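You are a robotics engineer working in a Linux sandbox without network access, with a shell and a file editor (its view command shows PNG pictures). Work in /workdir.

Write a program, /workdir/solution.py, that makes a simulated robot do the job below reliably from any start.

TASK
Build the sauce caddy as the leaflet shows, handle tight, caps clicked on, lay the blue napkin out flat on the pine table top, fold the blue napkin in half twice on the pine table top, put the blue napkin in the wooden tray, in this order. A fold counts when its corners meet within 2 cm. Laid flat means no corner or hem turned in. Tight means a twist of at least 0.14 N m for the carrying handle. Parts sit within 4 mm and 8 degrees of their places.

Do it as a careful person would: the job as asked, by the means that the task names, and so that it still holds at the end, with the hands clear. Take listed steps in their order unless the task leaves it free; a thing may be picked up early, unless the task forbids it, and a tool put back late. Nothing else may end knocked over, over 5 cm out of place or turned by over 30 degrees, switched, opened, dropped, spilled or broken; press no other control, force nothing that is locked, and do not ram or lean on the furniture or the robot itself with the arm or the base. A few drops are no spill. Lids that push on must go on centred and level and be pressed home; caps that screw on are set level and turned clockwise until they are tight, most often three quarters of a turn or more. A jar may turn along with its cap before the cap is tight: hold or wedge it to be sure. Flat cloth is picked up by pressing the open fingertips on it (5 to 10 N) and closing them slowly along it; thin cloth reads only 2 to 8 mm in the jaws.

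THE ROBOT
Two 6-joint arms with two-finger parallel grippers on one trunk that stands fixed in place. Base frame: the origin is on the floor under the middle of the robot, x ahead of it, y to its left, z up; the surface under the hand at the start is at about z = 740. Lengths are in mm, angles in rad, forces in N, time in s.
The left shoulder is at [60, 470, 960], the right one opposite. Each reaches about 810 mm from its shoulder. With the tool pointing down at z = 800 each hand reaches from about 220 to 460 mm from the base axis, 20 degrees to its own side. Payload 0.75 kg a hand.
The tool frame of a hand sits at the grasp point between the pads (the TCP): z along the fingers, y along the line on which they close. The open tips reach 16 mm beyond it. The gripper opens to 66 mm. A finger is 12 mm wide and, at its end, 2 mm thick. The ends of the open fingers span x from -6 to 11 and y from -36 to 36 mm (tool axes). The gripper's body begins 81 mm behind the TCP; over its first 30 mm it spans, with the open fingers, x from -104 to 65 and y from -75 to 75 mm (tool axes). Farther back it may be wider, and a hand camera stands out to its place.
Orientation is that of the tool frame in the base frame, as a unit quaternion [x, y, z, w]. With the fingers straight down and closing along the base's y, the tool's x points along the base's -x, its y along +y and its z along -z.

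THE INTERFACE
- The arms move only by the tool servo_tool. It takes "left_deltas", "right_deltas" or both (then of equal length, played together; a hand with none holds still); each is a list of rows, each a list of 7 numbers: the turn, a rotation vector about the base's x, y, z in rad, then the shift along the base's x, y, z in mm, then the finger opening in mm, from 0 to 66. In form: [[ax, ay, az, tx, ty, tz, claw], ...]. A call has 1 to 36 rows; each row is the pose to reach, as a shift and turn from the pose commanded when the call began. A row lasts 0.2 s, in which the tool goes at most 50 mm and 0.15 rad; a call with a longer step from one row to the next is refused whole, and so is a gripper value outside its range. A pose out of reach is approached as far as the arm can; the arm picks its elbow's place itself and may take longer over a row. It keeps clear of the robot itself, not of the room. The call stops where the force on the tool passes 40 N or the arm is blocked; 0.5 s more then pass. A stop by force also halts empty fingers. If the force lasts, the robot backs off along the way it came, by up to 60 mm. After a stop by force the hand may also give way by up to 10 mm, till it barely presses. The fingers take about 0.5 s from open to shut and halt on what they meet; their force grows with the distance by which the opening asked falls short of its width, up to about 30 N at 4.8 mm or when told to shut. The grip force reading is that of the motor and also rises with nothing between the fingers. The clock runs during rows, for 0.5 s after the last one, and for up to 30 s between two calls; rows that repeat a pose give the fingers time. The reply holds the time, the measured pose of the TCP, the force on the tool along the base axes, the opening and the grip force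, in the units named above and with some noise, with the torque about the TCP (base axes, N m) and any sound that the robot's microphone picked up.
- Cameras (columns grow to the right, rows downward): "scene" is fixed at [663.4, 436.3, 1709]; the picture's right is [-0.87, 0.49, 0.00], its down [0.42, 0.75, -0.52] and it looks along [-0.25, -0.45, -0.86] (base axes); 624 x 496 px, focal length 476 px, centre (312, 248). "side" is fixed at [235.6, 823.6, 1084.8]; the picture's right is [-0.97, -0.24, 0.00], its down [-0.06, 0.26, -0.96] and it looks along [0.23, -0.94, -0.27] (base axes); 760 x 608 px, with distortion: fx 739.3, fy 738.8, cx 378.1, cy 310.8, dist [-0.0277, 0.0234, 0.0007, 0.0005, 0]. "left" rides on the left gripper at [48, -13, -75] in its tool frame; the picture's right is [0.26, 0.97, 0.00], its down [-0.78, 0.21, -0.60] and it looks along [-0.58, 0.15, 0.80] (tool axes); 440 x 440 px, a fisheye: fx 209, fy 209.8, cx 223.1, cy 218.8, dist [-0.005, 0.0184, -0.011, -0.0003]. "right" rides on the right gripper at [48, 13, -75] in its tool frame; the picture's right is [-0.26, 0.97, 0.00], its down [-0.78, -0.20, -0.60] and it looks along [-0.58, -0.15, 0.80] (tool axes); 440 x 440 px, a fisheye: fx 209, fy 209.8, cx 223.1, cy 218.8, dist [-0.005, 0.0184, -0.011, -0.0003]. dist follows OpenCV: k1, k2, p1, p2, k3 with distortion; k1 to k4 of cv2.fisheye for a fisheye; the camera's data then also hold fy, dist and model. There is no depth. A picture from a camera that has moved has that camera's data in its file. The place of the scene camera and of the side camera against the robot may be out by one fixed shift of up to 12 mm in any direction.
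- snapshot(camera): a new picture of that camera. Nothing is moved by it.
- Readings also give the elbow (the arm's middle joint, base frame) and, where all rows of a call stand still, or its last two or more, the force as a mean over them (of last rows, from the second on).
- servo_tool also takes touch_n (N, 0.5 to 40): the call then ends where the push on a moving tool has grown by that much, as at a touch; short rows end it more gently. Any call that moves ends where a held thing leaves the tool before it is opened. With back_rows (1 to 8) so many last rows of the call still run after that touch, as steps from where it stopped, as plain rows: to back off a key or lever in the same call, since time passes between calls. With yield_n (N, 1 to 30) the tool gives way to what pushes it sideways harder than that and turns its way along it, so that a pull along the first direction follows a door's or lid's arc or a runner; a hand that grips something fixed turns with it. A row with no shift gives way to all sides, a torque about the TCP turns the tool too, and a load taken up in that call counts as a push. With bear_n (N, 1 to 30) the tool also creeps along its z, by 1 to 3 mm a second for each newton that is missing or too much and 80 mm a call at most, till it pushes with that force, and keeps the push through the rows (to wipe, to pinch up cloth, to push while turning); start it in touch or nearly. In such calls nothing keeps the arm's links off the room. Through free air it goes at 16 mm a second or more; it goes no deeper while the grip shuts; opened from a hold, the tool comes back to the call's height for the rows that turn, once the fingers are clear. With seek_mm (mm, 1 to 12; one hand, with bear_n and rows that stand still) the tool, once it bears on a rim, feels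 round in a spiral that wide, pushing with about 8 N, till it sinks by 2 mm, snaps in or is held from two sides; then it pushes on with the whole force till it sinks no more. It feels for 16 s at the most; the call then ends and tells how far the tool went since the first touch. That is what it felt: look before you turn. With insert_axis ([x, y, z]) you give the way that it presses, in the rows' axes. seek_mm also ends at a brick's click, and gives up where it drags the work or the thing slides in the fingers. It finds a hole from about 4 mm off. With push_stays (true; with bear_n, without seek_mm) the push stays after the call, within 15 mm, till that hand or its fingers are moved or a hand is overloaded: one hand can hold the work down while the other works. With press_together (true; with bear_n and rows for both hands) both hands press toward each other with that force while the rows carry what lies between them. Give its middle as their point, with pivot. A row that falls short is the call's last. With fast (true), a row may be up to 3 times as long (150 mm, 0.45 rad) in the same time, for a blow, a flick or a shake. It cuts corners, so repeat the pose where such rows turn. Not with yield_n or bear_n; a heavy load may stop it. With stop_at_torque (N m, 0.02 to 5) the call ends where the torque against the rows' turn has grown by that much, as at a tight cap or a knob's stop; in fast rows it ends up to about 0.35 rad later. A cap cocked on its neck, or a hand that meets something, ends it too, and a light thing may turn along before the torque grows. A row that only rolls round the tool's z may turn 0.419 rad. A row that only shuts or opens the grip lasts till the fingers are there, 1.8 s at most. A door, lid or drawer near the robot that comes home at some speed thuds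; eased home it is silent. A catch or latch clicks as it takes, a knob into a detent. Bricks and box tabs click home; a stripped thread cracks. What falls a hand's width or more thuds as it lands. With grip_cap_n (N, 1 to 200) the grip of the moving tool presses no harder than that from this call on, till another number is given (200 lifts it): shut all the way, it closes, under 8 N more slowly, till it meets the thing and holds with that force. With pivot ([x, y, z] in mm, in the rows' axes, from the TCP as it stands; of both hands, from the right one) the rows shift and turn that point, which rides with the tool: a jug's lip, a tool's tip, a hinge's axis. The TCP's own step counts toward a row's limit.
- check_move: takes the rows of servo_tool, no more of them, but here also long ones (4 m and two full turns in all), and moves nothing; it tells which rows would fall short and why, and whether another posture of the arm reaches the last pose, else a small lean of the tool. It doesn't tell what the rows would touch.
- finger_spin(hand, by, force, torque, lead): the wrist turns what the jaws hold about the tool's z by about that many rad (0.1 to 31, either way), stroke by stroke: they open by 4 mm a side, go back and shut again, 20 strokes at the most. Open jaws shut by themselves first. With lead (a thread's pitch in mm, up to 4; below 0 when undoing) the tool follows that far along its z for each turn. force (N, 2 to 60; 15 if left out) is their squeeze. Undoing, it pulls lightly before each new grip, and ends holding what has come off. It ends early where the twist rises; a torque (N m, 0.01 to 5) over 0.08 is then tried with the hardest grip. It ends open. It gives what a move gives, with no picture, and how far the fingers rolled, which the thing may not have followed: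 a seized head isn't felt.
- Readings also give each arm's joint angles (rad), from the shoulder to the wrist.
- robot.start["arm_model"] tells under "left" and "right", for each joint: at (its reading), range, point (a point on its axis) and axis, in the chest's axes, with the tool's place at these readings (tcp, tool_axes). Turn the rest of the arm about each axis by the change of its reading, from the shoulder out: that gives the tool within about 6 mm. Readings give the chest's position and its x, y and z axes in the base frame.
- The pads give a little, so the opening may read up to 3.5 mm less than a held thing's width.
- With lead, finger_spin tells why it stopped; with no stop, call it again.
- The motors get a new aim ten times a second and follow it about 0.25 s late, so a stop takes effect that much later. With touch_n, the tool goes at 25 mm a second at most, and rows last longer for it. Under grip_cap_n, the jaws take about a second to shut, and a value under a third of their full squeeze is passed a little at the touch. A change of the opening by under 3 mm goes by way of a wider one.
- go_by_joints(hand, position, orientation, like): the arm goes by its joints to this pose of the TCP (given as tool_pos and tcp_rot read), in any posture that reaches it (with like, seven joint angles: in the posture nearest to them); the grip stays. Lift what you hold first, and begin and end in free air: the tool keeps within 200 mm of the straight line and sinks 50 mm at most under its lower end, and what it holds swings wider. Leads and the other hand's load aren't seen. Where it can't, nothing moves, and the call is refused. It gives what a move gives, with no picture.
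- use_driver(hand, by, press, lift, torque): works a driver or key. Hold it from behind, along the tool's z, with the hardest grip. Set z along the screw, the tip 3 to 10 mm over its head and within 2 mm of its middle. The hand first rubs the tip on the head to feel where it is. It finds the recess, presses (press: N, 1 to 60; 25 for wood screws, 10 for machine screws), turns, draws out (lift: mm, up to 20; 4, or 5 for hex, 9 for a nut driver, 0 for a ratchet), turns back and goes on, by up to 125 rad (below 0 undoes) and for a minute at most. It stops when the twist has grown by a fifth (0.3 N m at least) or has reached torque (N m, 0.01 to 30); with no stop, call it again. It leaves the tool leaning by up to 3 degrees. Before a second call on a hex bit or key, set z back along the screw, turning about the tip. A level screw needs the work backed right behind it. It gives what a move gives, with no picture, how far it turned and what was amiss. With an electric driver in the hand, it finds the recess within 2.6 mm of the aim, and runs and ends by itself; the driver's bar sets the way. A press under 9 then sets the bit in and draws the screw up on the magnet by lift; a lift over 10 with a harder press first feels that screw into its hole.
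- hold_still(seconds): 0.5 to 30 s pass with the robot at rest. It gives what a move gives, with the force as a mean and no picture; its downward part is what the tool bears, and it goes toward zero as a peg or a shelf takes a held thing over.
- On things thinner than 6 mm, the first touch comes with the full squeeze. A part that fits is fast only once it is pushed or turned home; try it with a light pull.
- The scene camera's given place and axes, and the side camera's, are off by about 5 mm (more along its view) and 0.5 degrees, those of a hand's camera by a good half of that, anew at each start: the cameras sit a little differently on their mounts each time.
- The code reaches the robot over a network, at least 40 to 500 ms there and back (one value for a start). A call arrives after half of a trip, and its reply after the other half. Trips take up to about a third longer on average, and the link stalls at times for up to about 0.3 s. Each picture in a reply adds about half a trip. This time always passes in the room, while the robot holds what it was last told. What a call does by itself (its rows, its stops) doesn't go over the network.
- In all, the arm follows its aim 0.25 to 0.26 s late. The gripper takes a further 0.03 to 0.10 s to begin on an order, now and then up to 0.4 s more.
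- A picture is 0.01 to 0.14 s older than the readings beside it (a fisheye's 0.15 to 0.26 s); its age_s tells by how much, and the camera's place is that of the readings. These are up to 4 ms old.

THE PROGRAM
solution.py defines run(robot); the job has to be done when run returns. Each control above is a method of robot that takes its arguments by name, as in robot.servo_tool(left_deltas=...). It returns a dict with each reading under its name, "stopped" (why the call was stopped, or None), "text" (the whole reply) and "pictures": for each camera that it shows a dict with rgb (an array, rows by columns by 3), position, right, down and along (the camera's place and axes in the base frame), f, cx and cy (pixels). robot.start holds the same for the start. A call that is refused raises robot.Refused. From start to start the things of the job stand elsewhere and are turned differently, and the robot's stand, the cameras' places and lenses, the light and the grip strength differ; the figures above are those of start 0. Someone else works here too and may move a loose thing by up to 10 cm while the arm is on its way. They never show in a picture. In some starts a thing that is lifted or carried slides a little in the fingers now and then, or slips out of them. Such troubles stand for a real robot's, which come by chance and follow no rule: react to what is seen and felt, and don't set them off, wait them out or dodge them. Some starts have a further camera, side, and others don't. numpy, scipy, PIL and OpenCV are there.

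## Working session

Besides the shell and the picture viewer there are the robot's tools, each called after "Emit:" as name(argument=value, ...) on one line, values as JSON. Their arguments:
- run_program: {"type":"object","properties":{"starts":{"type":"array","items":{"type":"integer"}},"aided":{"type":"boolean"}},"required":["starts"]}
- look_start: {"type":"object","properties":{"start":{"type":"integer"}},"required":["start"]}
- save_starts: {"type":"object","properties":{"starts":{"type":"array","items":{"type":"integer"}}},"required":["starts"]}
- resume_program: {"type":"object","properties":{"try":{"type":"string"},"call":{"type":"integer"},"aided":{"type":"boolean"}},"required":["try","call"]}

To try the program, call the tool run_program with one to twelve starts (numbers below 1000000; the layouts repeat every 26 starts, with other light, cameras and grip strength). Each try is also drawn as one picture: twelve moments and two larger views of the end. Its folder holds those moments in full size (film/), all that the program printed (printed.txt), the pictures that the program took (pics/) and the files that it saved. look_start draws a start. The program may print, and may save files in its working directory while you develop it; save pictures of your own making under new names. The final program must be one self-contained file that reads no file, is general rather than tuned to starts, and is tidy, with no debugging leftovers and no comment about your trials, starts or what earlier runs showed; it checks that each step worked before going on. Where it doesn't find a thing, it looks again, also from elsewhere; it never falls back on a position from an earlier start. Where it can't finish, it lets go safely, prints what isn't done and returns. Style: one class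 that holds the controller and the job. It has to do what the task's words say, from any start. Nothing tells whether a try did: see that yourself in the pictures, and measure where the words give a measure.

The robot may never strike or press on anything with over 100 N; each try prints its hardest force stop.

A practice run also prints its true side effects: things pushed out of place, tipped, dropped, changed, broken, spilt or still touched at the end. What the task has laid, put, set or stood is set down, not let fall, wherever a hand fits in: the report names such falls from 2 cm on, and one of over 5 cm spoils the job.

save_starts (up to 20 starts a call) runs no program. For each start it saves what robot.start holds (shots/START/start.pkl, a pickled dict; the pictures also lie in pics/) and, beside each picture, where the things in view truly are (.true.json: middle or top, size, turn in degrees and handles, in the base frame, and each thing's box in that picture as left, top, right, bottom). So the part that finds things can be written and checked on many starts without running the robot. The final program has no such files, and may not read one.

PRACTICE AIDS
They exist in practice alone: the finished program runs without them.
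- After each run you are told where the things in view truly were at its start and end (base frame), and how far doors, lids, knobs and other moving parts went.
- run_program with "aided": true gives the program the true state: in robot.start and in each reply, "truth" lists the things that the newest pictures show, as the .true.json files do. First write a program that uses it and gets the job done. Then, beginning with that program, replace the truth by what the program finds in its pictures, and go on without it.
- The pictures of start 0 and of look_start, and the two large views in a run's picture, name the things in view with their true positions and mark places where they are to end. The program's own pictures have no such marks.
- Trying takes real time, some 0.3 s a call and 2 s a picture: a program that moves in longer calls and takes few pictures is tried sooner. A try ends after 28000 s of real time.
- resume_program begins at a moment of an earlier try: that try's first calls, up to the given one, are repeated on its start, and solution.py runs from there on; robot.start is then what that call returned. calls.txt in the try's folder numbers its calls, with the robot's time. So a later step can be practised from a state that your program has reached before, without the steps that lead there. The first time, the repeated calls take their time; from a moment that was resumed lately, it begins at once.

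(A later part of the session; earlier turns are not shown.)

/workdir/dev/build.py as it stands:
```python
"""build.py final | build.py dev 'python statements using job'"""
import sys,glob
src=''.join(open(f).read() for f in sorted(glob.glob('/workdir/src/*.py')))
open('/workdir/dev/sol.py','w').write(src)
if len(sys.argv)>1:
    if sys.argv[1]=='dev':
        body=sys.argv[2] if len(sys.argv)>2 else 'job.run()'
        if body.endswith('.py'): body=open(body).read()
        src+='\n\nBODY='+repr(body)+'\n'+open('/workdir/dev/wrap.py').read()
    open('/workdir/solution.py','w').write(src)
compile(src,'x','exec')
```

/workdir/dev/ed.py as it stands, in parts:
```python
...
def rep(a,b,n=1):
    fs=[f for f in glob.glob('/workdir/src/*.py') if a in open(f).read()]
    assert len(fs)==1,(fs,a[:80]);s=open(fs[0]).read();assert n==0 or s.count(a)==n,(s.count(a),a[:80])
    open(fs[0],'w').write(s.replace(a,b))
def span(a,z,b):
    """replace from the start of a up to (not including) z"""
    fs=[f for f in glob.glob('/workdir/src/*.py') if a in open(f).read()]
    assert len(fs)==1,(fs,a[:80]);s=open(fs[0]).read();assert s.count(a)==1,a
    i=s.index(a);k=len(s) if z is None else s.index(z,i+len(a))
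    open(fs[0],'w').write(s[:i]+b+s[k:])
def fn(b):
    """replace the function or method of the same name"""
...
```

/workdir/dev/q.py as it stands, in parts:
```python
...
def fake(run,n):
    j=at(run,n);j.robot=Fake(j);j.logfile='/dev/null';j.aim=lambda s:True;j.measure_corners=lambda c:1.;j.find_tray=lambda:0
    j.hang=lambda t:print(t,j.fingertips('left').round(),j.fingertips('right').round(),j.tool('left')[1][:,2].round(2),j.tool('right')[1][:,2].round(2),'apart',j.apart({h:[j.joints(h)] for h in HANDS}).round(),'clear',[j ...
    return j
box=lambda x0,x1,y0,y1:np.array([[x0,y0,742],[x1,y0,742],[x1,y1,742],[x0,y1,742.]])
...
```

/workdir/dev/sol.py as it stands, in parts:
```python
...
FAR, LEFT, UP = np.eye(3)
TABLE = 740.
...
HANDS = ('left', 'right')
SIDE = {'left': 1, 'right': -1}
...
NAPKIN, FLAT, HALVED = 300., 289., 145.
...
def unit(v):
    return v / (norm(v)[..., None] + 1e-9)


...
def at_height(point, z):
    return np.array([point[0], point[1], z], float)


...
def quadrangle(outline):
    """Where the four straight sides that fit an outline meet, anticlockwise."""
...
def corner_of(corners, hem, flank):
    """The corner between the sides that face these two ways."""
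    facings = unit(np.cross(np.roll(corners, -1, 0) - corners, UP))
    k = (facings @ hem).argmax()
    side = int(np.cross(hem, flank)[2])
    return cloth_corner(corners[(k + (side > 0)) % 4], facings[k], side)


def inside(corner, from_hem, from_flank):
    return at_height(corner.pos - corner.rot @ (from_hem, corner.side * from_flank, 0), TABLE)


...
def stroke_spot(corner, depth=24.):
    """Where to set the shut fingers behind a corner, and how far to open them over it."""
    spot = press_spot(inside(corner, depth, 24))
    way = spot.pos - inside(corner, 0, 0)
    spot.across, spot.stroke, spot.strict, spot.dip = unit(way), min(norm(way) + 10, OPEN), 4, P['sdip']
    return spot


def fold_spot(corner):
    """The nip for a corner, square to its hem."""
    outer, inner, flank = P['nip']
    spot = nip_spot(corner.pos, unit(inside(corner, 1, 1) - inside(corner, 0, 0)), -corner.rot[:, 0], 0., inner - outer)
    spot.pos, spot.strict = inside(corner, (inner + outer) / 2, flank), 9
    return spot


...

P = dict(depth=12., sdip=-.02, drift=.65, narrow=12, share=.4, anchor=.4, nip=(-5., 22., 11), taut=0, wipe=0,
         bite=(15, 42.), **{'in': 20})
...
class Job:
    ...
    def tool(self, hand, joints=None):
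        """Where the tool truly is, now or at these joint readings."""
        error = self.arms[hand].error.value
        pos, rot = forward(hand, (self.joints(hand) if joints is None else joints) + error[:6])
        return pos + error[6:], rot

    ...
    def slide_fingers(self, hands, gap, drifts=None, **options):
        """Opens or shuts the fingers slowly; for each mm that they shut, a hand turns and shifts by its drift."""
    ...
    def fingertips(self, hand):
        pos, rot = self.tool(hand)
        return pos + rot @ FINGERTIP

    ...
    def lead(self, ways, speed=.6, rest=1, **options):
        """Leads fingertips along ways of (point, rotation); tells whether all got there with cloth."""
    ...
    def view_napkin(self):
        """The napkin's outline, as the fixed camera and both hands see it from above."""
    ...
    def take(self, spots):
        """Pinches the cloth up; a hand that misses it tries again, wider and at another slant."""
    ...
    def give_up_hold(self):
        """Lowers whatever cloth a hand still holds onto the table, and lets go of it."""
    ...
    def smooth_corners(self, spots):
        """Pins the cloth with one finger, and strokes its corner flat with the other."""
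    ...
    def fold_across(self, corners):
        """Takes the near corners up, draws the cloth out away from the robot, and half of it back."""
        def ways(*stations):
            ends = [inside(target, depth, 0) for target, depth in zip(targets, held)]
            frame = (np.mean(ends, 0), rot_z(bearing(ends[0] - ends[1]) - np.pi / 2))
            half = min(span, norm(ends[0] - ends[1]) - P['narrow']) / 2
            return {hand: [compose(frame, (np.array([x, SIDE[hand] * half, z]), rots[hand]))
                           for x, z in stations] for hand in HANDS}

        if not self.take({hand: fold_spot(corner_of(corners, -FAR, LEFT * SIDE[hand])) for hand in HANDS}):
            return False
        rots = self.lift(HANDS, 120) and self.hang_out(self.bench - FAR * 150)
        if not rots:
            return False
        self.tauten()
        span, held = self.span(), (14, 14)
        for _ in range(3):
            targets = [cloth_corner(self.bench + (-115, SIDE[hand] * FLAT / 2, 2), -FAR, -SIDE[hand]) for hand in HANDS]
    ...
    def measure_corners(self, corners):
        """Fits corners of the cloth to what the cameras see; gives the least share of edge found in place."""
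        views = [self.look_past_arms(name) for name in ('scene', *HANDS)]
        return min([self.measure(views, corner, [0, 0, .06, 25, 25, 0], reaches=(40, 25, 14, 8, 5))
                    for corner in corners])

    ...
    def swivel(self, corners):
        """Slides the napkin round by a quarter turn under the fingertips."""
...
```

View /workdir/v/a.png

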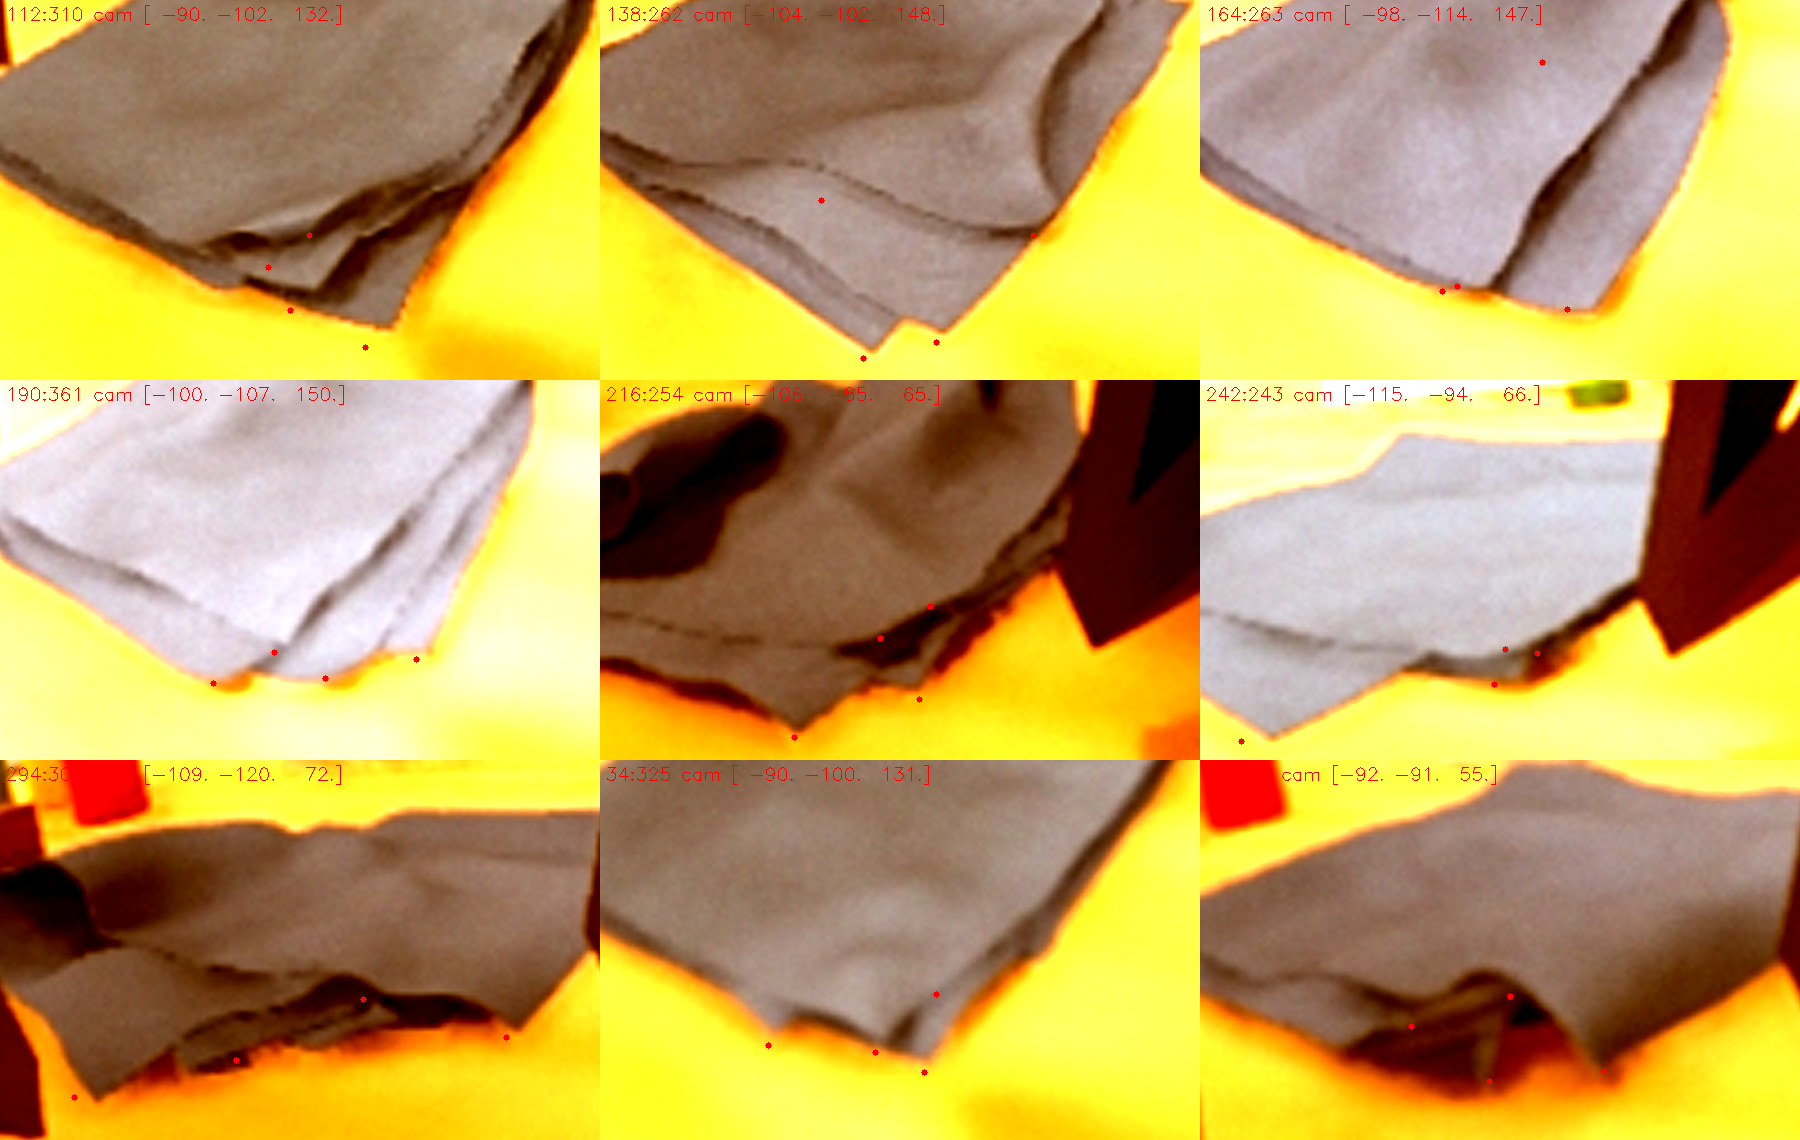

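```bash
cd /workdir/dev; sed -n '/def fold/,/def carry\|def stow\|def find_tray/p' src_bak7/85_napkin.py | head -120; grep -n "P = dict" -A2 src_bak7/25_cloth.py; grep -n "def fold_spot" -A12 src_bak7/25_cloth.py; python3 fs.py 80; python3 fs.py 79
```

```text
    def fold(self, corners, nips):
        """Lays the far corners on the near ones."""
        def ways(*stations):
            ends = {hand: inside(targets[hand], P['aim'], 0) for hand in HANDS}
            half = unit(ends['left'] - ends['right']) * self.span() / 2
            end = (ends['left'] + ends['right']) / 2
            return {hand: [(start + (end - start) * share + half * SIDE[hand] + UP * z, rots[hand])
                           for share, z in stations] for hand in HANDS}

        spots = {hand: fold_spot(corner_of(corners, FAR, LEFT * SIDE[hand]), *nips[hand]) for hand in HANDS}
        targets = {hand: corner_of(corners, -FAR, LEFT * SIDE[hand]) for hand in HANDS}
        if not self.take(spots):
            return False
        self.hang('held')
        start = at_height(self.fingertips('left') + self.fingertips('right'), 2 * TABLE) / 2
        rots = {hand: self.tool(hand)[1] for hand in HANDS}
        first = ways(P['up'][0])
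        rots = {hand: rot_y(-P['tilt']) @ rot_z(-SIDE[hand] * P['spin']) @ self.upright(hand) for hand in HANDS}
        if not self.lead({hand: first[hand] + way for hand, way in ways(*P['up'][1:]).items()}, .4, rest=2):
            return False
        self.tauten(P['pull'])
        views = [self.look_past_arms(name) for name in ('scene', *HANDS)]
        for target in targets.values():
            self.measure_corner(views, target)
        if not self.lead(ways(*P['over']), .35):
            return False
        self.hang('mid')
        if not (self.lead(ways(*P['down']), .35) and self.lead(ways((1, P['z'])), .3)):
            return False
        self.hang('down')
        for hand in HANDS:
            self.arms[hand].gap = P['open']
        self.stay(HANDS, 4)
        if P['wipe']:
            self.hang('open')
            self.lead({hand: [(self.fingertips(hand) + targets[hand].rot @ (a, targets[hand].side * b, z), rots[hand]) for a, b, z in P['wipe']] for hand in HANDS}, .3)
        self.lift(HANDS, 100, .4)
        self.hang('off')
        self.napkin = corners.mean(0) - FAR * NAPKIN / 4
        return True

    def swivel(self, corners):
        """Slides the napkin round by a quarter turn under the fingertips."""
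        spots = {hand: press_spot(inside(corner_of(corners, -FAR * SIDE[hand], LEFT * SIDE[hand]), 25, 25))
                 for hand in HANDS}
        if not self.hover(spots):
            return
        self.touch_down(spots, 3)
        start = (corners.mean(0), corner_of(corners, FAR, LEFT).rot)
        way = between(start, (at_height(self.bench, start[0][2]), rot_z(np.pi / 2)), 4)
        self.lead({hand: [compose(pose, compose(invert(start), (self.fingertips(hand), self.upright(hand))))
                          for pose in way] for hand in HANDS}, .4, bear_n=3, insert_axis=[0, 0, -1])
        self.hang('swivelled')
        self.lift(HANDS, 80)
        self.napkin = self.bench

    def draw_into_tray(self, corners):
        """Takes the folded napkin by its back and draws it, low, over the tray's rim."""
        hand, tray, back = 'right', self.things['tray'], corner_of(corners, FAR, LEFT)
        self.find_tray()
        spots = {hand: nip_spot(inside(back, 0, HALVED / 2), -back.rot[:, 0], -back.rot[:, 0], P['lip'] / 2 - 2, P['lip'] + 16)}
        if not (self.hover(spots) and self.pinch(spots)):
            return False
        self.hang('held')
        start, rot = at_height(self.fingertips(hand), TABLE), back.rot.T @ self.upright(hand)
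        entry = least_turned(tray.rot, rot_z(bearing(tray.pos - start)))
        rim = tray.pos - entry[:, 0] * 70
        curve = CubicHermiteSpline((0, 1), (start, rim), norm(rim - start) * np.array([back.rot, entry]) @ FAR)
        way = [(curve(t) + UP * 45, rot_z(bearing(curve(t, 1))) @ rot) for t in np.linspace(0, 1, 9)[1:]]
        if not self.lead({hand: way}, .4):
            return False
        self.hang('rim')
        way = [(tray.pos + entry @ (x, 0, z), entry @ rot) for x, z in ((0, 45), (55, 30), (65, 14))]
        if not self.lead({hand: way}, .3):
            return False
        self.release([hand], {hand: -entry[:, 0]})
        self.hang('laid')
        self.napkin = tray.pos
        return True

    def find_tray(self):
    def fold_across(self, corners):
        return self.fold(corners, P['n1'])

    def fold_along(self, corners):
        if np.ptp(corners[:, 1]) > np.ptp(corners[:, 0]):
            self.swivel(corners)
            corners = quadrangle(self.view_napkin())
        return self.fold(corners, P['n2'])

    def view_in_tray(self):
        """The napkin's outline if it lies wholly in the tray, else None."""
        view, tray = self.find_tray()[-1], self.things['tray']
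        outline = cloth_outline([view], tray.pos + UP * 10, 250, 250, 2)
        self.draw('tray', [view], outline)
        if outline is None or abs((outline - tray.pos) @ tray.rot).max() > BOX['tray'][0] - 4:
            return None
        return outline

    def put_napkin_away(self):
        """Goes from step to step as each is seen to have worked, and back if the napkin is upset."""
        steps = [(self.fold_across, FLAT), (self.fold_along, HALVED), (self.draw_into_tray, HALVED)]
        self.heap = np.zeros((0, 3))
        for _ in range(5):
            self.steps_done = 1
            corners, size = self.lay_flat(), (FLAT, FLAT)
            self.steps_done = 2
            for _ in range(8):
                step, length = steps[self.steps_done - 2]
                self.say('STEP', step.__name__)
                step(corners)
                self.give_up_hold()
                stowed = self.view_in_tray() if step == self.draw_into_tray else None
                outline = self.view_napkin() if stowed is None else stowed
                corners = quadrangle(outline)
                self.say('FLAW', flaw(outline, HALVED, length), sides_of(corners).round())
                if flaw(outline, HALVED, length) < 40 and (step != self.draw_into_tray or stowed is not None):
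                    self.steps_done, size = self.steps_done + 1, (HALVED, length)
                elif flaw(outline, *size) > 13:
                    break
143:P = dict(depth=12., lip=34., force=lambda: 8, z=8., open=44.)
144-
134:def fold_spot(corner, slant, from_hem, from_flank):
135-    """The nip for a corner that is to be folded over; it pins the cloth this far from hem and flank."""
136-    inward, across = [-corner.rot @ (np.cos(a), corner.side * np.sin(a), 0) for a in (np.pi / 4, slant)]
137-    pin = inside(corner, from_hem, from_flank)
138-    spot = nip_spot(corner.pos, inward, across, 0., (pin - corner.pos) @ across + 7)
139-    spot.pos, spot.strict, spot.pin = pin - across * spot.width / 2, 7, (from_hem, from_flank)
140-    return spot
141-
142-
143-P = dict(depth=12., lip=34., force=lambda: 8, z=8., open=44.)
144-
== 34
  flat z[0,6,-2,6] s[280,283,282,288]
  fold_across B @231 down [[26,6,0],[25,4,-3]] off [[-3,-10,23],[11,10,-2]] smoothed [[-19,-15,8],[9,8,-1]] fl12
  fold_along B @280 swivelled [26,12] view [26,12] landed [24,12] shut [24,12] hung [30,13] down [27,20]/33 off [26,18]/35 view [26,18] fl12
  tray @326 held [24,8]/30 hung [264,17] over [282,23] down [158,22]/186 laid [161,22]/192 tray [161,22]
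== 60
  flat z[0,0,2,0] s[289,289,281,289]
  fold_across A @165 down [[25,0,15],[18,-3,3]] off [[10,-8,10],[15,0,-3]] smoothed [[9,-3,1],[15,8,-3]] fl16
  fold_along A @234 swivelled [9,18] view [9,17] landed [9,18] shut [10,20] hung [24,18] down [29,30]/39 off [27,29]/39 view [27,29] fl17
  tray @282 held [34,9]/34 hung [38,234] over [36,231] down [36,194]/201 laid [35,204]/226 tray [35,204]
== 86
  flat z[1,12,2,0] s[292,279,289,288]
  fold_across B @214 down [[13,4,9],[21,-3,14]] off [[7,6,5],[5,7,11]] smoothed [[5,6,5],[3,4,8]] fl7
  fold_along B @262 swivelled [9,14] view [9,10] landed [8,10] shut [7,11] hung [56,64] down [59,70]/83 off [56,70]/82 view [56,70] fl46
  tray @310 held [43,60]/71 hung [84,103] over [262,245] down [211,140]/211 laid [241,145]/241 tray [241,145]
== 112
  flat z[1,0,0,0] s[288,255,270,287]
  fold_across A @215 down [[35,-8,4],[1,-24,8]] off [[12,-9,1],[-23,-22,8]] smoothed [[13,-7,1],[-30,-25,2]] fl8
  fold_along A @264 swivelled [14,36] view [14,37] landed [14,38] shut [14,38] hung [16,33] down [15,35]/35 off [15,35]/35 view [15,35] fl10
  tray @311 held [9,4]/19 hung [11,4] over [12,4] down [12,4]/22 laid [13,16]/27 tray [13,16] smoothed [17,20] tray [17,20]
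== 138
  flat z[0,0,0,0] s[288,272,274,276]
  fold_across B @168 down [[32,0,17],[39,0,1]] off [[19,-10,12],[38,0,1]] smoothed [[5,-12,8],[34,2,-6]] fl10
  fold_along B @216 swivelled [15,35] view [17,37] landed [23,37] shut [20,41] hung [41,40] down [30,54]/58 off [30,53]/58 view [30,53] fl15
  tray @263 held [23,35]/59 hung [23,233] over [22,232] down [22,207]/219 laid [19,216]/219 tray [19,216]
== 164
  flat z[3,2,0,0] s[284,285,290,290]
  fold_across A @170 down [[12,9,13],[17,3,7]] off [[-4,5,11],[5,8,9]] smoothed [[-3,2,6],[3,7,11]] fl10
  fold_along A @217 swivelled [8,13] view [7,13] landed [7,13] shut [8,13] hung [14,17] down [6,90]/90 off [5,91]/91 view [5,91] fl18
  tray @264 held [19,67]/74 hung [26,251] over [138,251] down [142,156]/158 laid [142,152]/158 tray [142,152]
== 190
  flat z[0,0,0,10] s[274,289,281,274]
  fold_across B @250 down [[12,7,-3],[27,-12,3]] off [[4,-2,0],[14,-4,3]] smoothed [[3,-3,0],[3,-5,5]] fl5
  fold_along B @313 swivelled [5,12] view [5,9] landed [5,10] shut [7,7] hung [15,16] down [18,20]/48 off [18,20]/43 view [18,20] fl30
  tray @362 held [17,15]/36 hung [17,16] over [19,16] down [20,15]/37 laid [15,18]/42 tray [15,18] smoothed [17,4] tray [17,4]
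== 216
  flat z[0,0,3,7] s[288,288,286,282]
  fold_across A @159 down [[18,5,14],[28,9,0]] off [[6,-5,10],[22,11,-4]] smoothed [[4,-5,8],[17,9,-3]] fl7
  fold_along A @207 swivelled [11,20] view [11,20] landed [10,20] shut [10,19] hung [21,31] down [18,35]/48 off [20,34]/47 view [20,34] fl19
  tray @255 held [15,30]/31 hung [15,29] over [14,33] down [14,34]/204 laid [27,34]/227 tray [27,34] smoothed [22,35] tray [22,35]
== 242
  flat z[0,0,0,2] s[286,291,291,291]
  fold_across B @152 down [[14,11,9],[25,2,8]] off [[4,1,13],[14,1,5]] smoothed [[0,0,6],[3,-1,1]] fl7
  fold_along B @200 swivelled [6,4] view [6,4] landed [5,4] shut [9,4] hung [51,7] down [49,10]/53 off [48,11]/54 view [48,11] fl35
  tray @244 held [52,12]/59 hung [57,14] over [59,62] down [55,71]/246 laid [52,71]/250 tray [52,71]
== 294
  flat z[0,0,0,5] s[288,286,292,288]
  fold_across B @201 down [[23,5,6],[15,5,4]] off [[13,4,1],[12,11,-1]] smoothed [[0,1,1],[12,11,0]] fl7
  fold_along B @260 swivelled [2,17] view [1,17] landed [1,19] shut [1,20] hung [64,39] down [82,26]/82 off [82,27]/82 view [82,27] fl46
  tray @307 tray [82,27]
== 8
  flat z[0,9,5,0] s[288,290,287,288]
  fold_across A @168 down [[10,9,10],[14,5,27]] off [[-1,8,4],[-7,4,10]] smoothed [[-1,8,3],[-8,10,8]] fl9
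  fold_along A @220 swivelled [8,16] view [8,15] landed [8,16] shut [7,16] hung [13,14] taut [13,14] down [9,14]/20 off [8,15]/21 view [8,15] fl22
  tray @262 held [10,17]/24 hung [6,14] over [7,16] down [7,9]/41 laid [8,8]/43 tray [8,8]
== 34
  flat z[3,6,2,2] s[282,289,294,294]
  fold_across B @166 down [[10,6,16],[34,10,3]] off [[-8,3,6],[24,13,8]] smoothed [[-11,-5,5],[11,10,8]] fl14
  fold_along B @234 swivelled [12,16] view [12,16] view [12,16] fl151
  tray @250 held [14,17]/293 hung [24,17] over [19,33] down [42,33]/72 laid [42,33]/74 tray [42,33]
== 86
  flat z[0,9,0,-2] s[278,287,284,282]
  fold_across B @192 down [[15,-24,4],[25,-11,19]] off [[12,-26,4],[-9,1,1]] smoothed [[0,-27,0],[-11,-2,0]] fl20
  fold_along B @270 swivelled [26,10] view [48,12] landed [48,12] shut [55,14] hung [61,25] down [27,35]/105 off [27,32]/101 view [27,32] fl60
== 112
  flat z[0,14,0,5] s[292,280,293,291]
  fold_across A @171 down [[15,6,6],[12,3,5]] off [[-22,2,3],[1,4,1]] smoothed [[-27,5,5],[-20,1,0]] fl8
  fold_along A @221 swivelled [29,21] view [27,21] landed [27,22] shut [28,28] hung [56,89] taut [56,88] down [60,101]/101 off [61,100]/100 view [61,100] fl54
  tray @262 held [60,102]/102 hung [69,109] over [188,183] down [181,173]/199 laid [185,171]/204 tray [185,171]
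== 138
  flat z[0,0,1,1] s[290,291,288,293]
  fold_across B @165 down [[19,1,6],[7,10,1]] off [[4,-3,14],[0,3,1]] smoothed [[-3,-4,7],[-2,-1,1]] fl8
  fold_along B @216 swivelled [8,1] view [13,3] landed [13,4] shut [17,2] hung [13,2] down [12,4]/295 off [9,2]/292 view [9,2] fl143
  tray @253 held [12,2]/292 hung [33,23] over [35,24] down [21,26]/91 laid [21,28]/91 tray [21,28]
== 164
  flat z[0,1,0,0] s[287,288,288,290]
  fold_across A @165 down [[12,-1,6],[10,9,-1]] off [[2,4,1],[-4,9,-1]] smoothed [[-20,4,5],[-21,10,-2]] fl8
  fold_along A @232 swivelled [20,21] view [21,22] landed [23,21] shut [25,21] hung [55,105] taut [57,105] down [77,111]/111 off [77,114]/114 view [77,114] fl54
  tray @274 held [82,119]/119 hung [70,111] over [69,111] down [87,109]/109 laid [88,110]/110 tray [88,110]
== 190
  flat z[0,0,1,7] s[288,283,281,287]
  fold_across B @175 down [[13,4,6],[12,10,-1]] off [[4,4,0],[2,9,0]] smoothed [[-1,1,3],[-8,11,-2]] fl11
  fold_along B @238 swivelled [2,12] view [1,12] landed [1,12] shut [5,10] hung [34,12] down [37,19]/45 off [38,20]/46 view [38,20] fl24
  tray @273 held [50,20]/50 hung [30,12] over [30,12] down [27,14]/43 laid [28,16]/45 tray [28,16]
== 242
  flat z[0,0,3,0] s[291,289,289,284]
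  fold_across B @167 down [[21,11,10],[7,7,12]] off [[8,5,-4],[-4,7,1]] smoothed [[8,6,-4],[-5,7,8]] fl12
  fold_along B @219 swivelled [10,7] view [10,7] landed [10,6] shut [10,12] hung [7,19] down [3,19]/19 off [2,19]/19 view [2,19] fl16
  tray @259 held [5,19]/27 hung [99,73] over [237,181] down [270,186]/270 laid [271,186]/271 tray [271,186]
```

```bash
cd /workdir/dev; cat q.py; cat ed.py; sed -n '/^200 /,/^235 /p' ../runs/080_start242/log.txt | cut -c1-220; cat ../src/70_planning.py | sed -n 1,144p
```

```text
from replay import *
# dry run of the new steps with a kinematic fake robot
class Fake:
    class Refused(Exception):pass
    def __init__(s,j):s.j=j;s.n=0;s.pic={}
    def servo_tool(s,**k):
        r={'text':'','stopped':None,'t':s.j.reading['t']+1};s.n+=1
        for h in HANDS:
            if h+'_deltas' in k:
                row=np.array(k[h+'_deltas'][-1]);p,R=s.j.read_pose(h);p=p+row[3:6];R=turn(row[:3])@R
                if k.get('insert_axis')==[0,0,-1]:p[2]-=s.j.fingertips(h)[2]+row[5]-741
                q=inverse(h,p,R,s.j.joints(h)[3])
                if not within_limits(q):print('LIMIT',h,q.round(2),p.round())
                r.update({h+'_tool_pos':p,h+'_tcp_rot':Rotation.from_matrix(R).as_quat(),h+'_finger_gap':max(row[6],2.),h+'_joint angles':[q[0],q[1],0,*q[2:]],h+'_moment':[0,0,0]})
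        return r
def fake(run,n):
    j=at(run,n);j.robot=Fake(j);j.logfile='/dev/null';j.aim=lambda s:True;j.measure_corners=lambda c:1.;j.find_tray=lambda:0
    j.hang=lambda t:print(t,j.fingertips('left').round(),j.fingertips('right').round(),j.tool('left')[1][:,2].round(2),j.tool('right')[1][:,2].round(2),'apart',j.apart({h:[j.joints(h)] for h in HANDS}).round(),'clear',[j.clearance(h,[j.joints(h)],5.).round() for h in HANDS])
    return j
box=lambda x0,x1,y0,y1:np.array([[x0,y0,742],[x1,y0,742],[x1,y1,742],[x0,y1,742.]])
if __name__=='__main__':
    j=fake('079_start8',168);print(j.fold_across(box(275,565,-165,125)))
    j=fake('079_start8',220);j.swivel(box(300,445,-220,70));j=fake('079_start8',233);print(j.fold_along(box(275,565,-92,52)))
    for p in ((380,-355),(613,-305),(500,-500),(377,-480)):
        j=fake('079_start8',262);j.things['tray'].pos=np.array([*p,740.]);print(j.carry_to_tray(box(345,480,-85,60)))
import glob
def rep(a,b,n=1):
    fs=[f for f in glob.glob('/workdir/src/*.py') if a in open(f).read()]
    assert len(fs)==1,(fs,a[:80]);s=open(fs[0]).read();assert n==0 or s.count(a)==n,(s.count(a),a[:80])
    open(fs[0],'w').write(s.replace(a,b))
def span(a,z,b):
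    """replace from the start of a up to (not including) z"""
    fs=[f for f in glob.glob('/workdir/src/*.py') if a in open(f).read()]
    assert len(fs)==1,(fs,a[:80]);s=open(fs[0]).read();assert s.count(a)==1,a
    i=s.index(a);k=len(s) if z is None else s.index(z,i+len(a))
    open(fs[0],'w').write(s[:i]+b+s[k:])
def fn(b):
    """replace the function or method of the same name"""
    import re
    m=re.search(r'^( *)def (\w+)\(',b,re.M);ind,name=m.groups();a=f'\n{ind}def {name}('
    fs=[f for f in glob.glob('/workdir/src/*.py') if a in open(f).read()];assert len(fs)==1,(fs,name)
    s=open(fs[0]).read();i=s.index(a)+1
    e=re.search(r'\n\n+(?= {0,%d}\S)|\n*\Z'%len(ind),s[i:])
    open(fs[0],'w').write(s[:i]+b.strip('\n')+s[i+e.start():])
200 t487   measure tray [ 379.7 -356.7  740. ] d [-0.6 -0.1 -0. ] axis [ 0. -0.] share 0.91 [T [377.0, -354.0] z[740.0, 762.0] tilt 0 yaw -91.0]
200 t487 NAP view [[325, -180, 741], [328, -181, 742], [313, 109, 747], [313, 109, 741]] open 50 758.0 [('10', 3), ('32', 6)]
200 t487    area 203 [(471, -177, 87, 4), (456, 119, 88, 6), (317, 107, 90, 2), (330, -180, 89, 2)]
200 t487 FLAW 7.146104277400639 [142. 297. 141. 286.]
200 t487 STEP fold_along B
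200 t487 > swivel ([[332.1, -179.1, 742.0], [473.7, -177.4, 742.0], [458.3, 119.4, 742.0], [317.8, 106.4, 742.0]])
200 t487 > hover ({left:rec,right:rec})
202 t495 = hover True gaps 0.0 0.3
203 t497   settle 1 [-1.5 -0.3 -1.7] [ 0.2  0.2 -0.1]
204 t499   settle 1 [-0.1  1.   1.2] [-0.1  0.3  0.2]
208 t511 HANG swivelled [[562, -105, 742], [565, -102, 742], [272, -89, 747], [271, -89, 741]] [('10', 4), ('32', 6)] tips [305.  25. 741.] [537. -66. 743.] span 248.7 Fy 4.6 -3.1 g 0.0 0.3
213 t521   measure tray [ 379.4 -356.6  740. ] d [-0.2  0.1  0. ] axis [ 0. -0.] share 0.90 [T [377.0, -354.0] z[740.0, 762.0] tilt 0 yaw -91.0]
213 t521 NAP view [[560, -107, 742], [562, -104, 742], [272, -89, 747], [271, -89, 741]] open 50 755.0 [('10', 4), ('32', 6)]
213 t521    area 202 [(563, -104, 86, 3), (574, 36, 84, 5), (279, 46, 99, 3), (276, -89, 90, 2)]
213 t521 > hover ({left:rec,right:rec})
215 t528 = hover True gaps 66.1 66.0
216 t530   settle 1 [ 0.1  0.4 -0.8] [0.3 0.1 0.1]
217 t532   settle 1 [1.1 0.1 0.3] [ 0.1 -0.3 -0.1]
218 t534 MOM [np.float64(0.5), np.float64(0.2)]
219 t535 MOM [np.float64(0.17), np.float64(0.18)]
219 t535 LANDED {'left': [8.7, -10.3, 4.0, 0.0], 'right': [8.9, 9.7, 6.3, 0.011]}
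220 t535 HANG landed [[562, -106, 742], [564, -103, 742], [285, -89, 746], [284, -89, 741]] [('10', 4), ('32', 5)] tips [429.  15. 744.] [425. -65. 746.] span 80.3 Fy 4.0 -4.1 g 62.1 61.8
222 t547 HANG shut [[540, -103, 742], [542, -100, 742], [314, -86, 750], [313, -87, 741]] [('10', 4), ('32', 9)] tips [433.  15. 744.] [428. -64. 746.] span 79.1 Fy 1.4 -0.6 g 3.2 8.1
226 t555 HANG hung [[282, -93, 778], [281, -93, 785], [257, -90, 787], [273, -58, 750]] [('10', 7), ('20', 27), ('21', 24), ('30', 46), ('31', 50), ('32', 51)] tips [280.  29. 902.] [283. -71. 901.] span 99.7 Fy -3.9 2.8
228 t562 HANG down [[339, -90, 743], [349, -92, 745], [342, -92, 749], [308, -58, 741]] [('10', 10), ('20', 7), ('21', 8), ('30', 45), ('31', 53), ('32', 49)] tips [460.  30. 754.] [460. -69. 755.] span 99.6 Fy -3.9 -1.4
231 t569 HANG off [[339, -89, 743], [349, -92, 745], [341, -91, 749], [308, -57, 741]] [('10', 11), ('20', 7), ('21', 9), ('30', 45), ('31', 54), ('32', 48)] tips [504.  30. 853.] [503. -71. 850.] span 101.5 Fy 0.0 2.3 g
231 t569 > give_up_hold ()
235 t573   measure tray [ 380.  -356.7  740. ] d [ 0.6 -0.1 -0. ] axis [ 0. -0.] share 0.90 [T [377.0, -354.0] z[740.0, 762.0] tilt 0 yaw -91.0]
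    # ------------------------------------------------------------ planning

    def arm_spheres(self, hand, track, gap=None):
        """Spheres that cover the arm and its load, for each set of joint angles."""
        arm = self.arms[hand]
        body = hand_spheres(hand, self.gap(hand) if gap is None else gap)
        for thing in self.carried(hand) if gap is None else ():
            pos, rot = compose(invert(self.tool(hand)), (thing.pos, thing.rot))
            spheres = thing_spheres(thing)
            body = np.vstack([body, np.c_[spheres[:, :3] @ rot.T + pos, spheres[:, 3]]])
        centres = []
        for q in track:
            elbow, wrist, rot = arm_frames(hand, q + arm.error.value[:6])
            centres.append(np.vstack([(body[:, :3] + UP * HAND_LENGTH) @ rot.T + wrist,
                                      np.linspace(elbow, wrist, 6)]))
        return np.array(centres) + arm.error.value[6:], np.r_[body[:, 3], [48] * 6]

    def clearance(self, hand, track, gap=None, ignore=()):
        """How far the arm keeps from everything; given a gap, as if empty and the other parked."""
        centres, radii = self.arm_spheres(hand, track, gap)
        room = centres[..., 2] - TABLE + np.where(radii < 8, 30, 0)
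        room = np.minimum(room, norm((centres - SHOULDER[hand])[..., :2]) - 90
                          + 3 * np.maximum(centres[..., 2] - SHOULDER[hand][2], 0))
        room = np.minimum(room, block_distance(centres[..., ::2] - STAND))
        skipped = [thing.name for thing in (*ignore, *self.carried(hand))]
        for thing in self.things.values():
            if thing.pos is not None and thing.name not in skipped:
                room = np.minimum(room, distance_to(thing, centres))
        if len(self.heap):
            room = np.minimum(room, KDTree(self.heap).query(centres, distance_upper_bound=120)[0] - 4)
        if gap is None:
            others, sizes = self.arm_spheres(OTHER[hand], [self.joints(OTHER[hand])])
            for centre, size in zip(others[0][sizes > 10], sizes[sizes > 10]):
                room = np.minimum(room, norm(centres - centre) - size - 10)
        return (room - radii).min(1)

    def apart(self, tracks):
        """How far the arms keep from each other on tracks that they follow together."""
        if len(tracks) < 2:
            return np.inf
        (a, size_a), (b, size_b) = [self.arm_spheres(hand, track[::-2], OPEN) for hand, track in tracks.items()]
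        return (norm(a[:, :, None] - b[:, None]) - size_a[:, None] - size_b).min()

    def swing_to(self, poses, **options):
        """Swings one arm or both to their poses, on a way as wide as keeps them apart."""
        direct = {hand: self.swing(hand, pose) for hand, pose in poses.items()}
        bow = np.outer(np.sin(np.linspace(0, np.pi, 25)).clip(0) ** .7, np.eye(6)[0])
        choices = [{hand: list(track - width * bow) for hand, track in direct.items()} for width in (0, .1, .2, .3)]
        self.follow(max(choices, key=lambda tracks: min(round(self.apart(tracks), 0), 40)), **options)

    def awkwardness(self, hand, poses, gap, headroom=0., ignore=()):
        """A cost for each pose, which is come at from above; infinite where it can't be taken."""
        joints = np.array([[self.joints_for(hand, raised(pose, height))
                            for height in np.linspace(0, headroom, 3 if headroom else 1)]
                           for pose in poses])
        cost = np.full(len(poses), np.inf)
        fine = within_limits(joints).all(1)
        if fine.any():
            q = joints[fine]
            room = self.clearance(hand, q.reshape(-1, 6), gap, ignore).reshape(len(q), -1).min(1)
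            cost[fine] = (np.where(room > 1, 4 * np.exp(-room.clip(0) / 8), np.inf)
                          + 1.5 * ramp(q[:, :, 2].min(1), 1.1, .5) ** 2 + 1.5 * ramp(abs(q[:, 0, 4]), .6, 0) ** 2
                          + ramp(q[:, 0, 1], 1.1, 1.2) + .3 * q[:, 0, 3] ** 2 + .04 * q[:, 0, 5] ** 2)
        return cost

    def overhead(self, hand, pose, z):
        """The pose raised to a height, and drawn in as far as the arm's reach demands."""
        pos = at_height(pose[0], max(z, pose[0][2]))
        least_bend = JOINT_LOW[2] - .05 + .4 * ramp(pos[2] - pose[0][2], 60, 120)
        for _ in range(20):
            if self.joints_for(hand, (pos, pose[1]))[2] > least_bend:
                break
            pos = pos + 12 * unit((SHOULDER[hand] - pos) * (1, 1, 0))
        return pos, pose[1]

    def travel(self, hand, pose, speed=1.):
        for _ in range(4):
            self.follow({hand: self.way_to(hand, pose)}, speed, rest=2)
            if norm(self.tool(hand)[0] - pose[0]) < 30:
                return
        raise RuntimeError(f'the {hand} arm does not get to where it is sent')

    def way_to(self, hand, pose):
        """A track to a pose in free air that keeps clear of everything."""
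        ways = []
        for z in (0, 880, 920, 960, 1000, 1050, 1100, 1160):
            track = self.line(hand, [self.overhead(hand, self.tool(hand), z)])
            top = self.joints_for(hand, self.overhead(hand, pose, z))
            track += list(np.linspace(track[-1], top, 30)) + self.line(hand, [pose], top)
            room = self.clearance(hand, track)
            ways.append((min(room[12:44].min(), 30), -z, track))
            if ways[-1][0] == 30:
                break
        return max(ways)[2]

    def park(self, hand):
        if norm(self.tool(hand)[0] - self.rest_pose(hand)[0]) > 40:
            self.travel(hand, self.rest_pose(hand))

    def best_grasp(self, hand, thing, pose, tilt, gap, ignore=()):
        """The cost and heading of the best grasp at this tilt, were the thing at this pose."""
        headings = bearing((pose[0] - SHOULDER[hand]) @ pose[1]) * (pose[1][2, 2] > .9) + np.arange(24) * np.pi / 12
        cost = self.awkwardness(hand, [grasp_on(thing, pose, heading, tilt) for heading in headings],
                                gap, HOVER, [thing, *ignore])
        return cost.min(), headings[cost.argmin()]

    def grasp_costs(self, hand, thing, pose, play, tilts=TILTS):
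        gap = min(OPEN, grasp_of(thing)[2] + play)
        return np.array([self.best_grasp(hand, thing, pose, tilt, gap, self.mates(thing, pose))[0]
                         + (.5 if tilt >= 0 else 1.5) * abs(tilt) for tilt in tilts])

    def mates(self, thing, pose):
        """The part that the thing is joined to, if the pose is its seat."""
        return [thing.base] if norm(pose[0] - self.seat(thing)[0]) < 1 else []

    def viewpoint(self, target, places):
        """The hand and pose, with the camera at one of the places, from which to see a point best."""
        options = []
        for hand in self.empty_hands():
            poses, penalties = [], []
            for place, heading, tilt in product(places, np.arange(12) * np.pi / 6, (0, .35, .7)):
                rot = pointing(heading, tilt)
                off_axis = np.arccos(unit(target - place) @ rot[:, 2])
                if off_axis < .3 or (off_axis < .75 and -.3 < unit(target - place) @ rot[:, 0] < .05):
                    poses.append((place - rot @ self.cameras[hand].mount[0], rot))
                    penalties.append(off_axis + norm(target - place) / 300
                                     + norm(place - self.tool(hand)[0]) / 1500)
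            if poses:
                cost = self.awkwardness(hand, [raised(pose, -20) for pose in poses], OPEN, 20) + penalties
                options.append((cost.min(), hand, poses[cost.argmin()]))
        cost, hand, pose = min(options, default=(np.inf, None, None))
        return (hand, pose) if np.isfinite(cost) else None

    def look_at(self, target, places):
        """The views of a point from the best of the places: one, or none if no hand gets there."""
        found = self.viewpoint(target, places)
        if not found:
            return []
        hand, pose = found
        self.park(OTHER[hand])
        self.arms[hand].gap = OPEN
        self.travel(hand, pose)
        return [self.look(hand)]
```

```bash
cd /workdir/dev; cp -r ../src src_bak11; python3 - <<'E'
from ed import *
fn('''
    def fold_along(self, corners):
        """Takes the strip's far end up, with both its layers, and turns it over onto the near end."""
        def ways(*stations):
            ends = {hand: inside(targets[hand], P['aim'], P['nip2'][2]) for hand in HANDS}
            ends['left'] = ends['right'] + unit(ends['left'] - ends['right']) * self.span()
            return {hand: [(at_height(start + (ends[hand] - start) * share, TABLE + z), spots[hand].rot)
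                           for share, z in stations] for hand, start in starts.items()}

        if np.ptp(corners[:, 1]) > np.ptp(corners[:, 0]):
            self.swivel(corners)
            corners = quadrangle(self.view_napkin())
        spots = {hand: fold_spot(corner_of(corners, FAR, LEFT * SIDE[hand]), *P['nip2']) for hand in HANDS}
        targets = {hand: corner_of(corners, -FAR, LEFT * SIDE[hand]) for hand in HANDS}
        if not self.take(spots):
            return False
        self.hang('held')
        starts = {hand: self.fingertips(hand) for hand in HANDS}
        if not self.lead(ways((.08, 50), (.25, 90), (.5, 108)), .4, rest=2):
            return False
        self.hang('up')
        self.measure_corners(list(targets.values()))
        if not (self.lead(ways((.7, 88), (.9, 48), (.98, 24)), .35, rest=2) and self.lead(ways((1, P['z'])), .3)):
            return False
        self.hang('down')
        self.slide_fingers(HANDS, P['open'], dict.fromkeys(HANDS, np.r_[0, 0, 0, FAR * P['anchor2']]))
        self.hang('open')
        self.lead({hand: [(self.fingertips(hand) + (x, 0, z), self.tool(hand)[1]) for x, z in ((-P['wipe'], 3), (-P['wipe'], 100))]
                   for hand in HANDS}, .3)
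        self.hang('off')
        self.napkin = corners.mean(0) - FAR * HALVED / 2
        self.smooth_corners({hand: stroke_spot(target, P['sdepth']) for hand, target in targets.items()})
        return True
''')
rep('''def fold_spot(corner):''','''def fold_spot(corner, outer, inner, flank):''')
rep('''    outer, inner, flank = P['nip']\n''','')
rep("fold_spot(corner_of(corners, -FAR, LEFT * SIDE[hand]))","fold_spot(corner_of(corners, -FAR, LEFT * SIDE[hand]), *P['nip'])")
rep("taut=0, wipe=0,","wipe=0, nip2=(-7., 32., 18), aim=26, z=12, open=40., anchor2=.2, sdepth=50,")
E
python3 build.py; cat > q2.py <<'E'
from q import *
j=fake('080_start242',213);print(j.fold_along(box(272,565,-100,42)))
E
python3 q2.py; grep -n "swivelled" -A3 ../runs/080_start86/log.txt | cut -c1-150
cat > t.py <<'E'
#resume 080_start242 213
c=quadrangle(job.view_napkin())
job.say('STEP fold_along');r=job.fold_along(c);job.give_up_hold();job.view_napkin()
E
python3 build.py dev t.py
```

```text
held [526.  21. 756.] [530. -81. 757.] [-0.05 -0.63 -0.78] [-0.21  0.65 -0.73] apart 65.0 clear [array([30.]), array([29.])]
up [410.  22. 842.] [411. -82. 841.] [ 0.15 -0.63 -0.77] [-0.02  0.65 -0.76] apart 66.0 clear [array([120.]), array([119.])]
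down [299.  23. 763.] [301. -79. 762.] [ 0.15 -0.64 -0.75] [-0.01  0.66 -0.75] apart 68.0 clear [array([40.]), array([39.])]
open [291.  23. 763.] [293. -79. 762.] [ 0.15 -0.64 -0.76] [-0.01  0.66 -0.76] apart 67.0 clear [array([40.]), array([39.])]
off [292.  22. 865.] [293. -79. 863.] [ 0.15 -0.64 -0.75] [-0.01  0.66 -0.75] apart 68.0 clear [array([105.]), array([115.])]
smoothed [283.  34. 823.] [287. -92. 829.] [-0.22 -0.43 -0.88] [-0.21  0.43 -0.88] apart 88.0 clear [array([97.]), array([108.])]
True
197:271 t596 HANG swivelled [[278, -95, 741], [571, -92, 741], [566, -88, 754], [273, -90, 746]] [('21', 14), ('30', 9)] tips [305.  26. 741.] [538. -
198-276 t606   measure tray [ 378.2 -354.9  740. ] d [-0.2 -0.  -0. ] axis [-0. -0.] share 0.88 [T [377.0, -354.0] z[740.0, 762.0] tilt 0 yaw -91.0]
199-276 t606 NAP view [[278, -95, 741], [567, -95, 741], [564, -92, 750], [273, -90, 747]] open 51 750.0 [('21', 10), ('30', 9)]
200-276 t606    area 203 [(568, -91, 93, 0), (573, 49, 85, 3), (276, 48, 92, 3), (277, -91, 87, 4)]
```

Emit:
resume_program(try="080_start242", call=213, aided=true)

```text
start 242: the program ran to its end; ended at 574 s after 31 calls; force stops 1, the hardest at 40 N; side effects: none; picture: runs/081_start242/film.png
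truly, at the start (base frame, mm): sauce caddy middle [387.0, 189.0, 760.0], turned 14.0 degrees; red squeeze bottle middle [521.0, 262.0, 787.0], turned -5.0 degrees; yellow squeeze bottle middle [565.0, 385.0, 787.0], turned -21.0 degrees; green squeeze bottle middle [473.0, 333.0, 787.0], turned -176.0 degrees; salt shaker middle [587.0, -340.0, 778.0], turned 22.0 degrees; carrying handle middle [523.0, -261.0, 811.0], turned -173.0 degrees; red nozzle cap middle [544.0, 456.0, 756.0], turned 23.0 degrees; yellow nozzle cap middle [427.0, 426.0, 756.0], turned -20.0 degrees; green nozzle cap middle [573.0, -16.0, 756.0], turned -116.0 degrees; blue napkin middle [447.0, -52.0, 761.0], its own corners [[450.0, -18.0, 741.0], [419.0, -131.0, 742.0], [411.0, -1.0, 741.0], [507.0, 41.0, 740.0]], 19% lying open; pine table top top [590.0, 0.0, 740.0], turned 90.0 degrees; tray top [377.0, -354.0, 745.0], turned -91.0 degrees; wooden tray middle [377.0, -354.0, 751.0], turned -91.0 degrees
truly, at the end (base frame, mm): sauce caddy middle [364.0, 274.0, 760.0], turned 13.0 degrees; red squeeze bottle middle [521.0, 262.0, 787.0], turned -5.0 degrees; yellow squeeze bottle middle [565.0, 385.0, 787.0], turned -21.0 degrees; green squeeze bottle middle [473.0, 333.0, 787.0], turned -176.0 degrees; salt shaker middle [587.0, -340.0, 778.0], turned 22.0 degrees; carrying handle middle [434.0, -613.0, 811.0], turned 142.0 degrees; red nozzle cap middle [544.0, 456.0, 756.0], turned 23.0 degrees; yellow nozzle cap middle [427.0, 426.0, 756.0], turned -20.0 degrees; green nozzle cap middle [621.0, 36.0, 756.0], turned -101.0 degrees; blue napkin middle [420.0, -29.0, 742.0], its own corners [[558.0, -110.0, 741.0], [548.0, -99.0, 742.0], [272.0, -86.0, 747.0], [272.0, -87.0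, 741.0]], 50% lying open; pine table top top [590.0, 0.0, 740.0], turned 90.0 degrees; tray top [377.0, -354.0, 745.0], turned -91.0 degrees; wooden tray middle [377.0, -354.0, 751.0], turned -91.0 degrees; leaflet middle [765.0, 45.0, 873.0], turned -82.0 degrees
```

```bash
cd /workdir/dev; cut -c1-220 ../runs/081_start242/log.txt
```

```text
217 t524   measure tray [ 380.2 -356.7  740. ] d [ 0.8 -0.1 -0. ] axis [ 0. -0.] share 0.87 [T [377.0, -354.0] z[740.0, 762.0] tilt 0 yaw -91.0]
217 t524 NAP view [[560, -107, 742], [562, -104, 742], [272, -89, 747], [271, -89, 741]] open 50 755.0 [('10', 4), ('32', 6)]
217 t524    area 202 [(562, -104, 85, 2), (574, 35, 86, 4), (276, 45, 96, 3), (274, -89, 90, 3)]
217 t524 STEP fold_along
217 t524 > take ({left:rec,right:rec})
217 t524 > hover ({left:rec,right:rec})
219 t532 = hover True gaps 38.8 39.0
220 t532 AIM left [1.4 0.4 0. ] -1.3 dip 0.03 39.0 0.0
221 t532 AIM right [ 2.  -4.8  0. ] -4.9 dip 0.03 39.0 0.0
221 t532 > pinch ({left:rec,right:rec})
223 t536   settle 2 [ 0.6 -0.1 -1.1] [-0.3 -0.1 -0.1]
226 t541   settle 3 [-0.1 -1.1 -2.4] [ 0.2  0.4 -0.6]
229 t547 LANDED {'left': [7.5, -6.8, 4.8, 0.03], 'right': [5.0, 1.3, 6.2, 0.031]}
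230 t549   < servo_tool {'bear_n': 8}  ['left hand out of reach, approached as far as the arm can: row 5 (row 5: joint 2 at its end (1 is at the shoulder); short by 1.0 mm and 0.017 rad)']
231 t551   < servo_tool {'bear_n': 8}  ['left hand out of reach, approached as far as the arm can: row 2 (row 2: joint 2 at its end (1 is at the shoulder); short by 1.0 mm and 0.017 rad)']
232 t553   < servo_tool {'bear_n': 8}  ['left hand out of reach, approached as far as the arm can: row 3 (row 3: joint 2 at its end (1 is at the shoulder); short by 1.0 mm and 0.017 rad)']
233 t555   < servo_tool {'bear_n': 8}  ['left hand out of reach, approached as far as the arm can: row 2 (row 2: joint 2 at its end (1 is at the shoulder); short by 2.0 mm and 0.017 rad)']
233 t555 SHUT {'left': [-11.7, 0.3, 5.3, 0.211], 'right': [-14.8, -0.0, 6.5, 0.278]}
234 t557 = pinch False gaps 0.0 1.6
235 t558   < servo_tool {} STOP ['stopped in row 2 (left hand): the force on the tool passed its limit at 40 N (the readings are from after the stop)']
236 t558 = take False gaps 20.6 1.6
236 t558 > give_up_hold ()
244 t572   measure tray [ 380.3 -356.6  740. ] d [ 0.1  0.1 -0. ] axis [ 0. -0.] share 0.86 [T [377.0, -354.0] z[740.0, 762.0] tilt 0 yaw -91.0]
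244 t572 NAP view [[558, -110, 741], [548, -99, 742], [272, -86, 747], [272, -87, 741]] open 50 756.0 [('10', 15), ('32', 6)]
244 t572    area 198 [(552, -108, 94, 3), (557, 25, 104, 1), (280, 49, 90, 5), (276, -86, 94, 1)]
244 t572 END real 130 cpu 2
```

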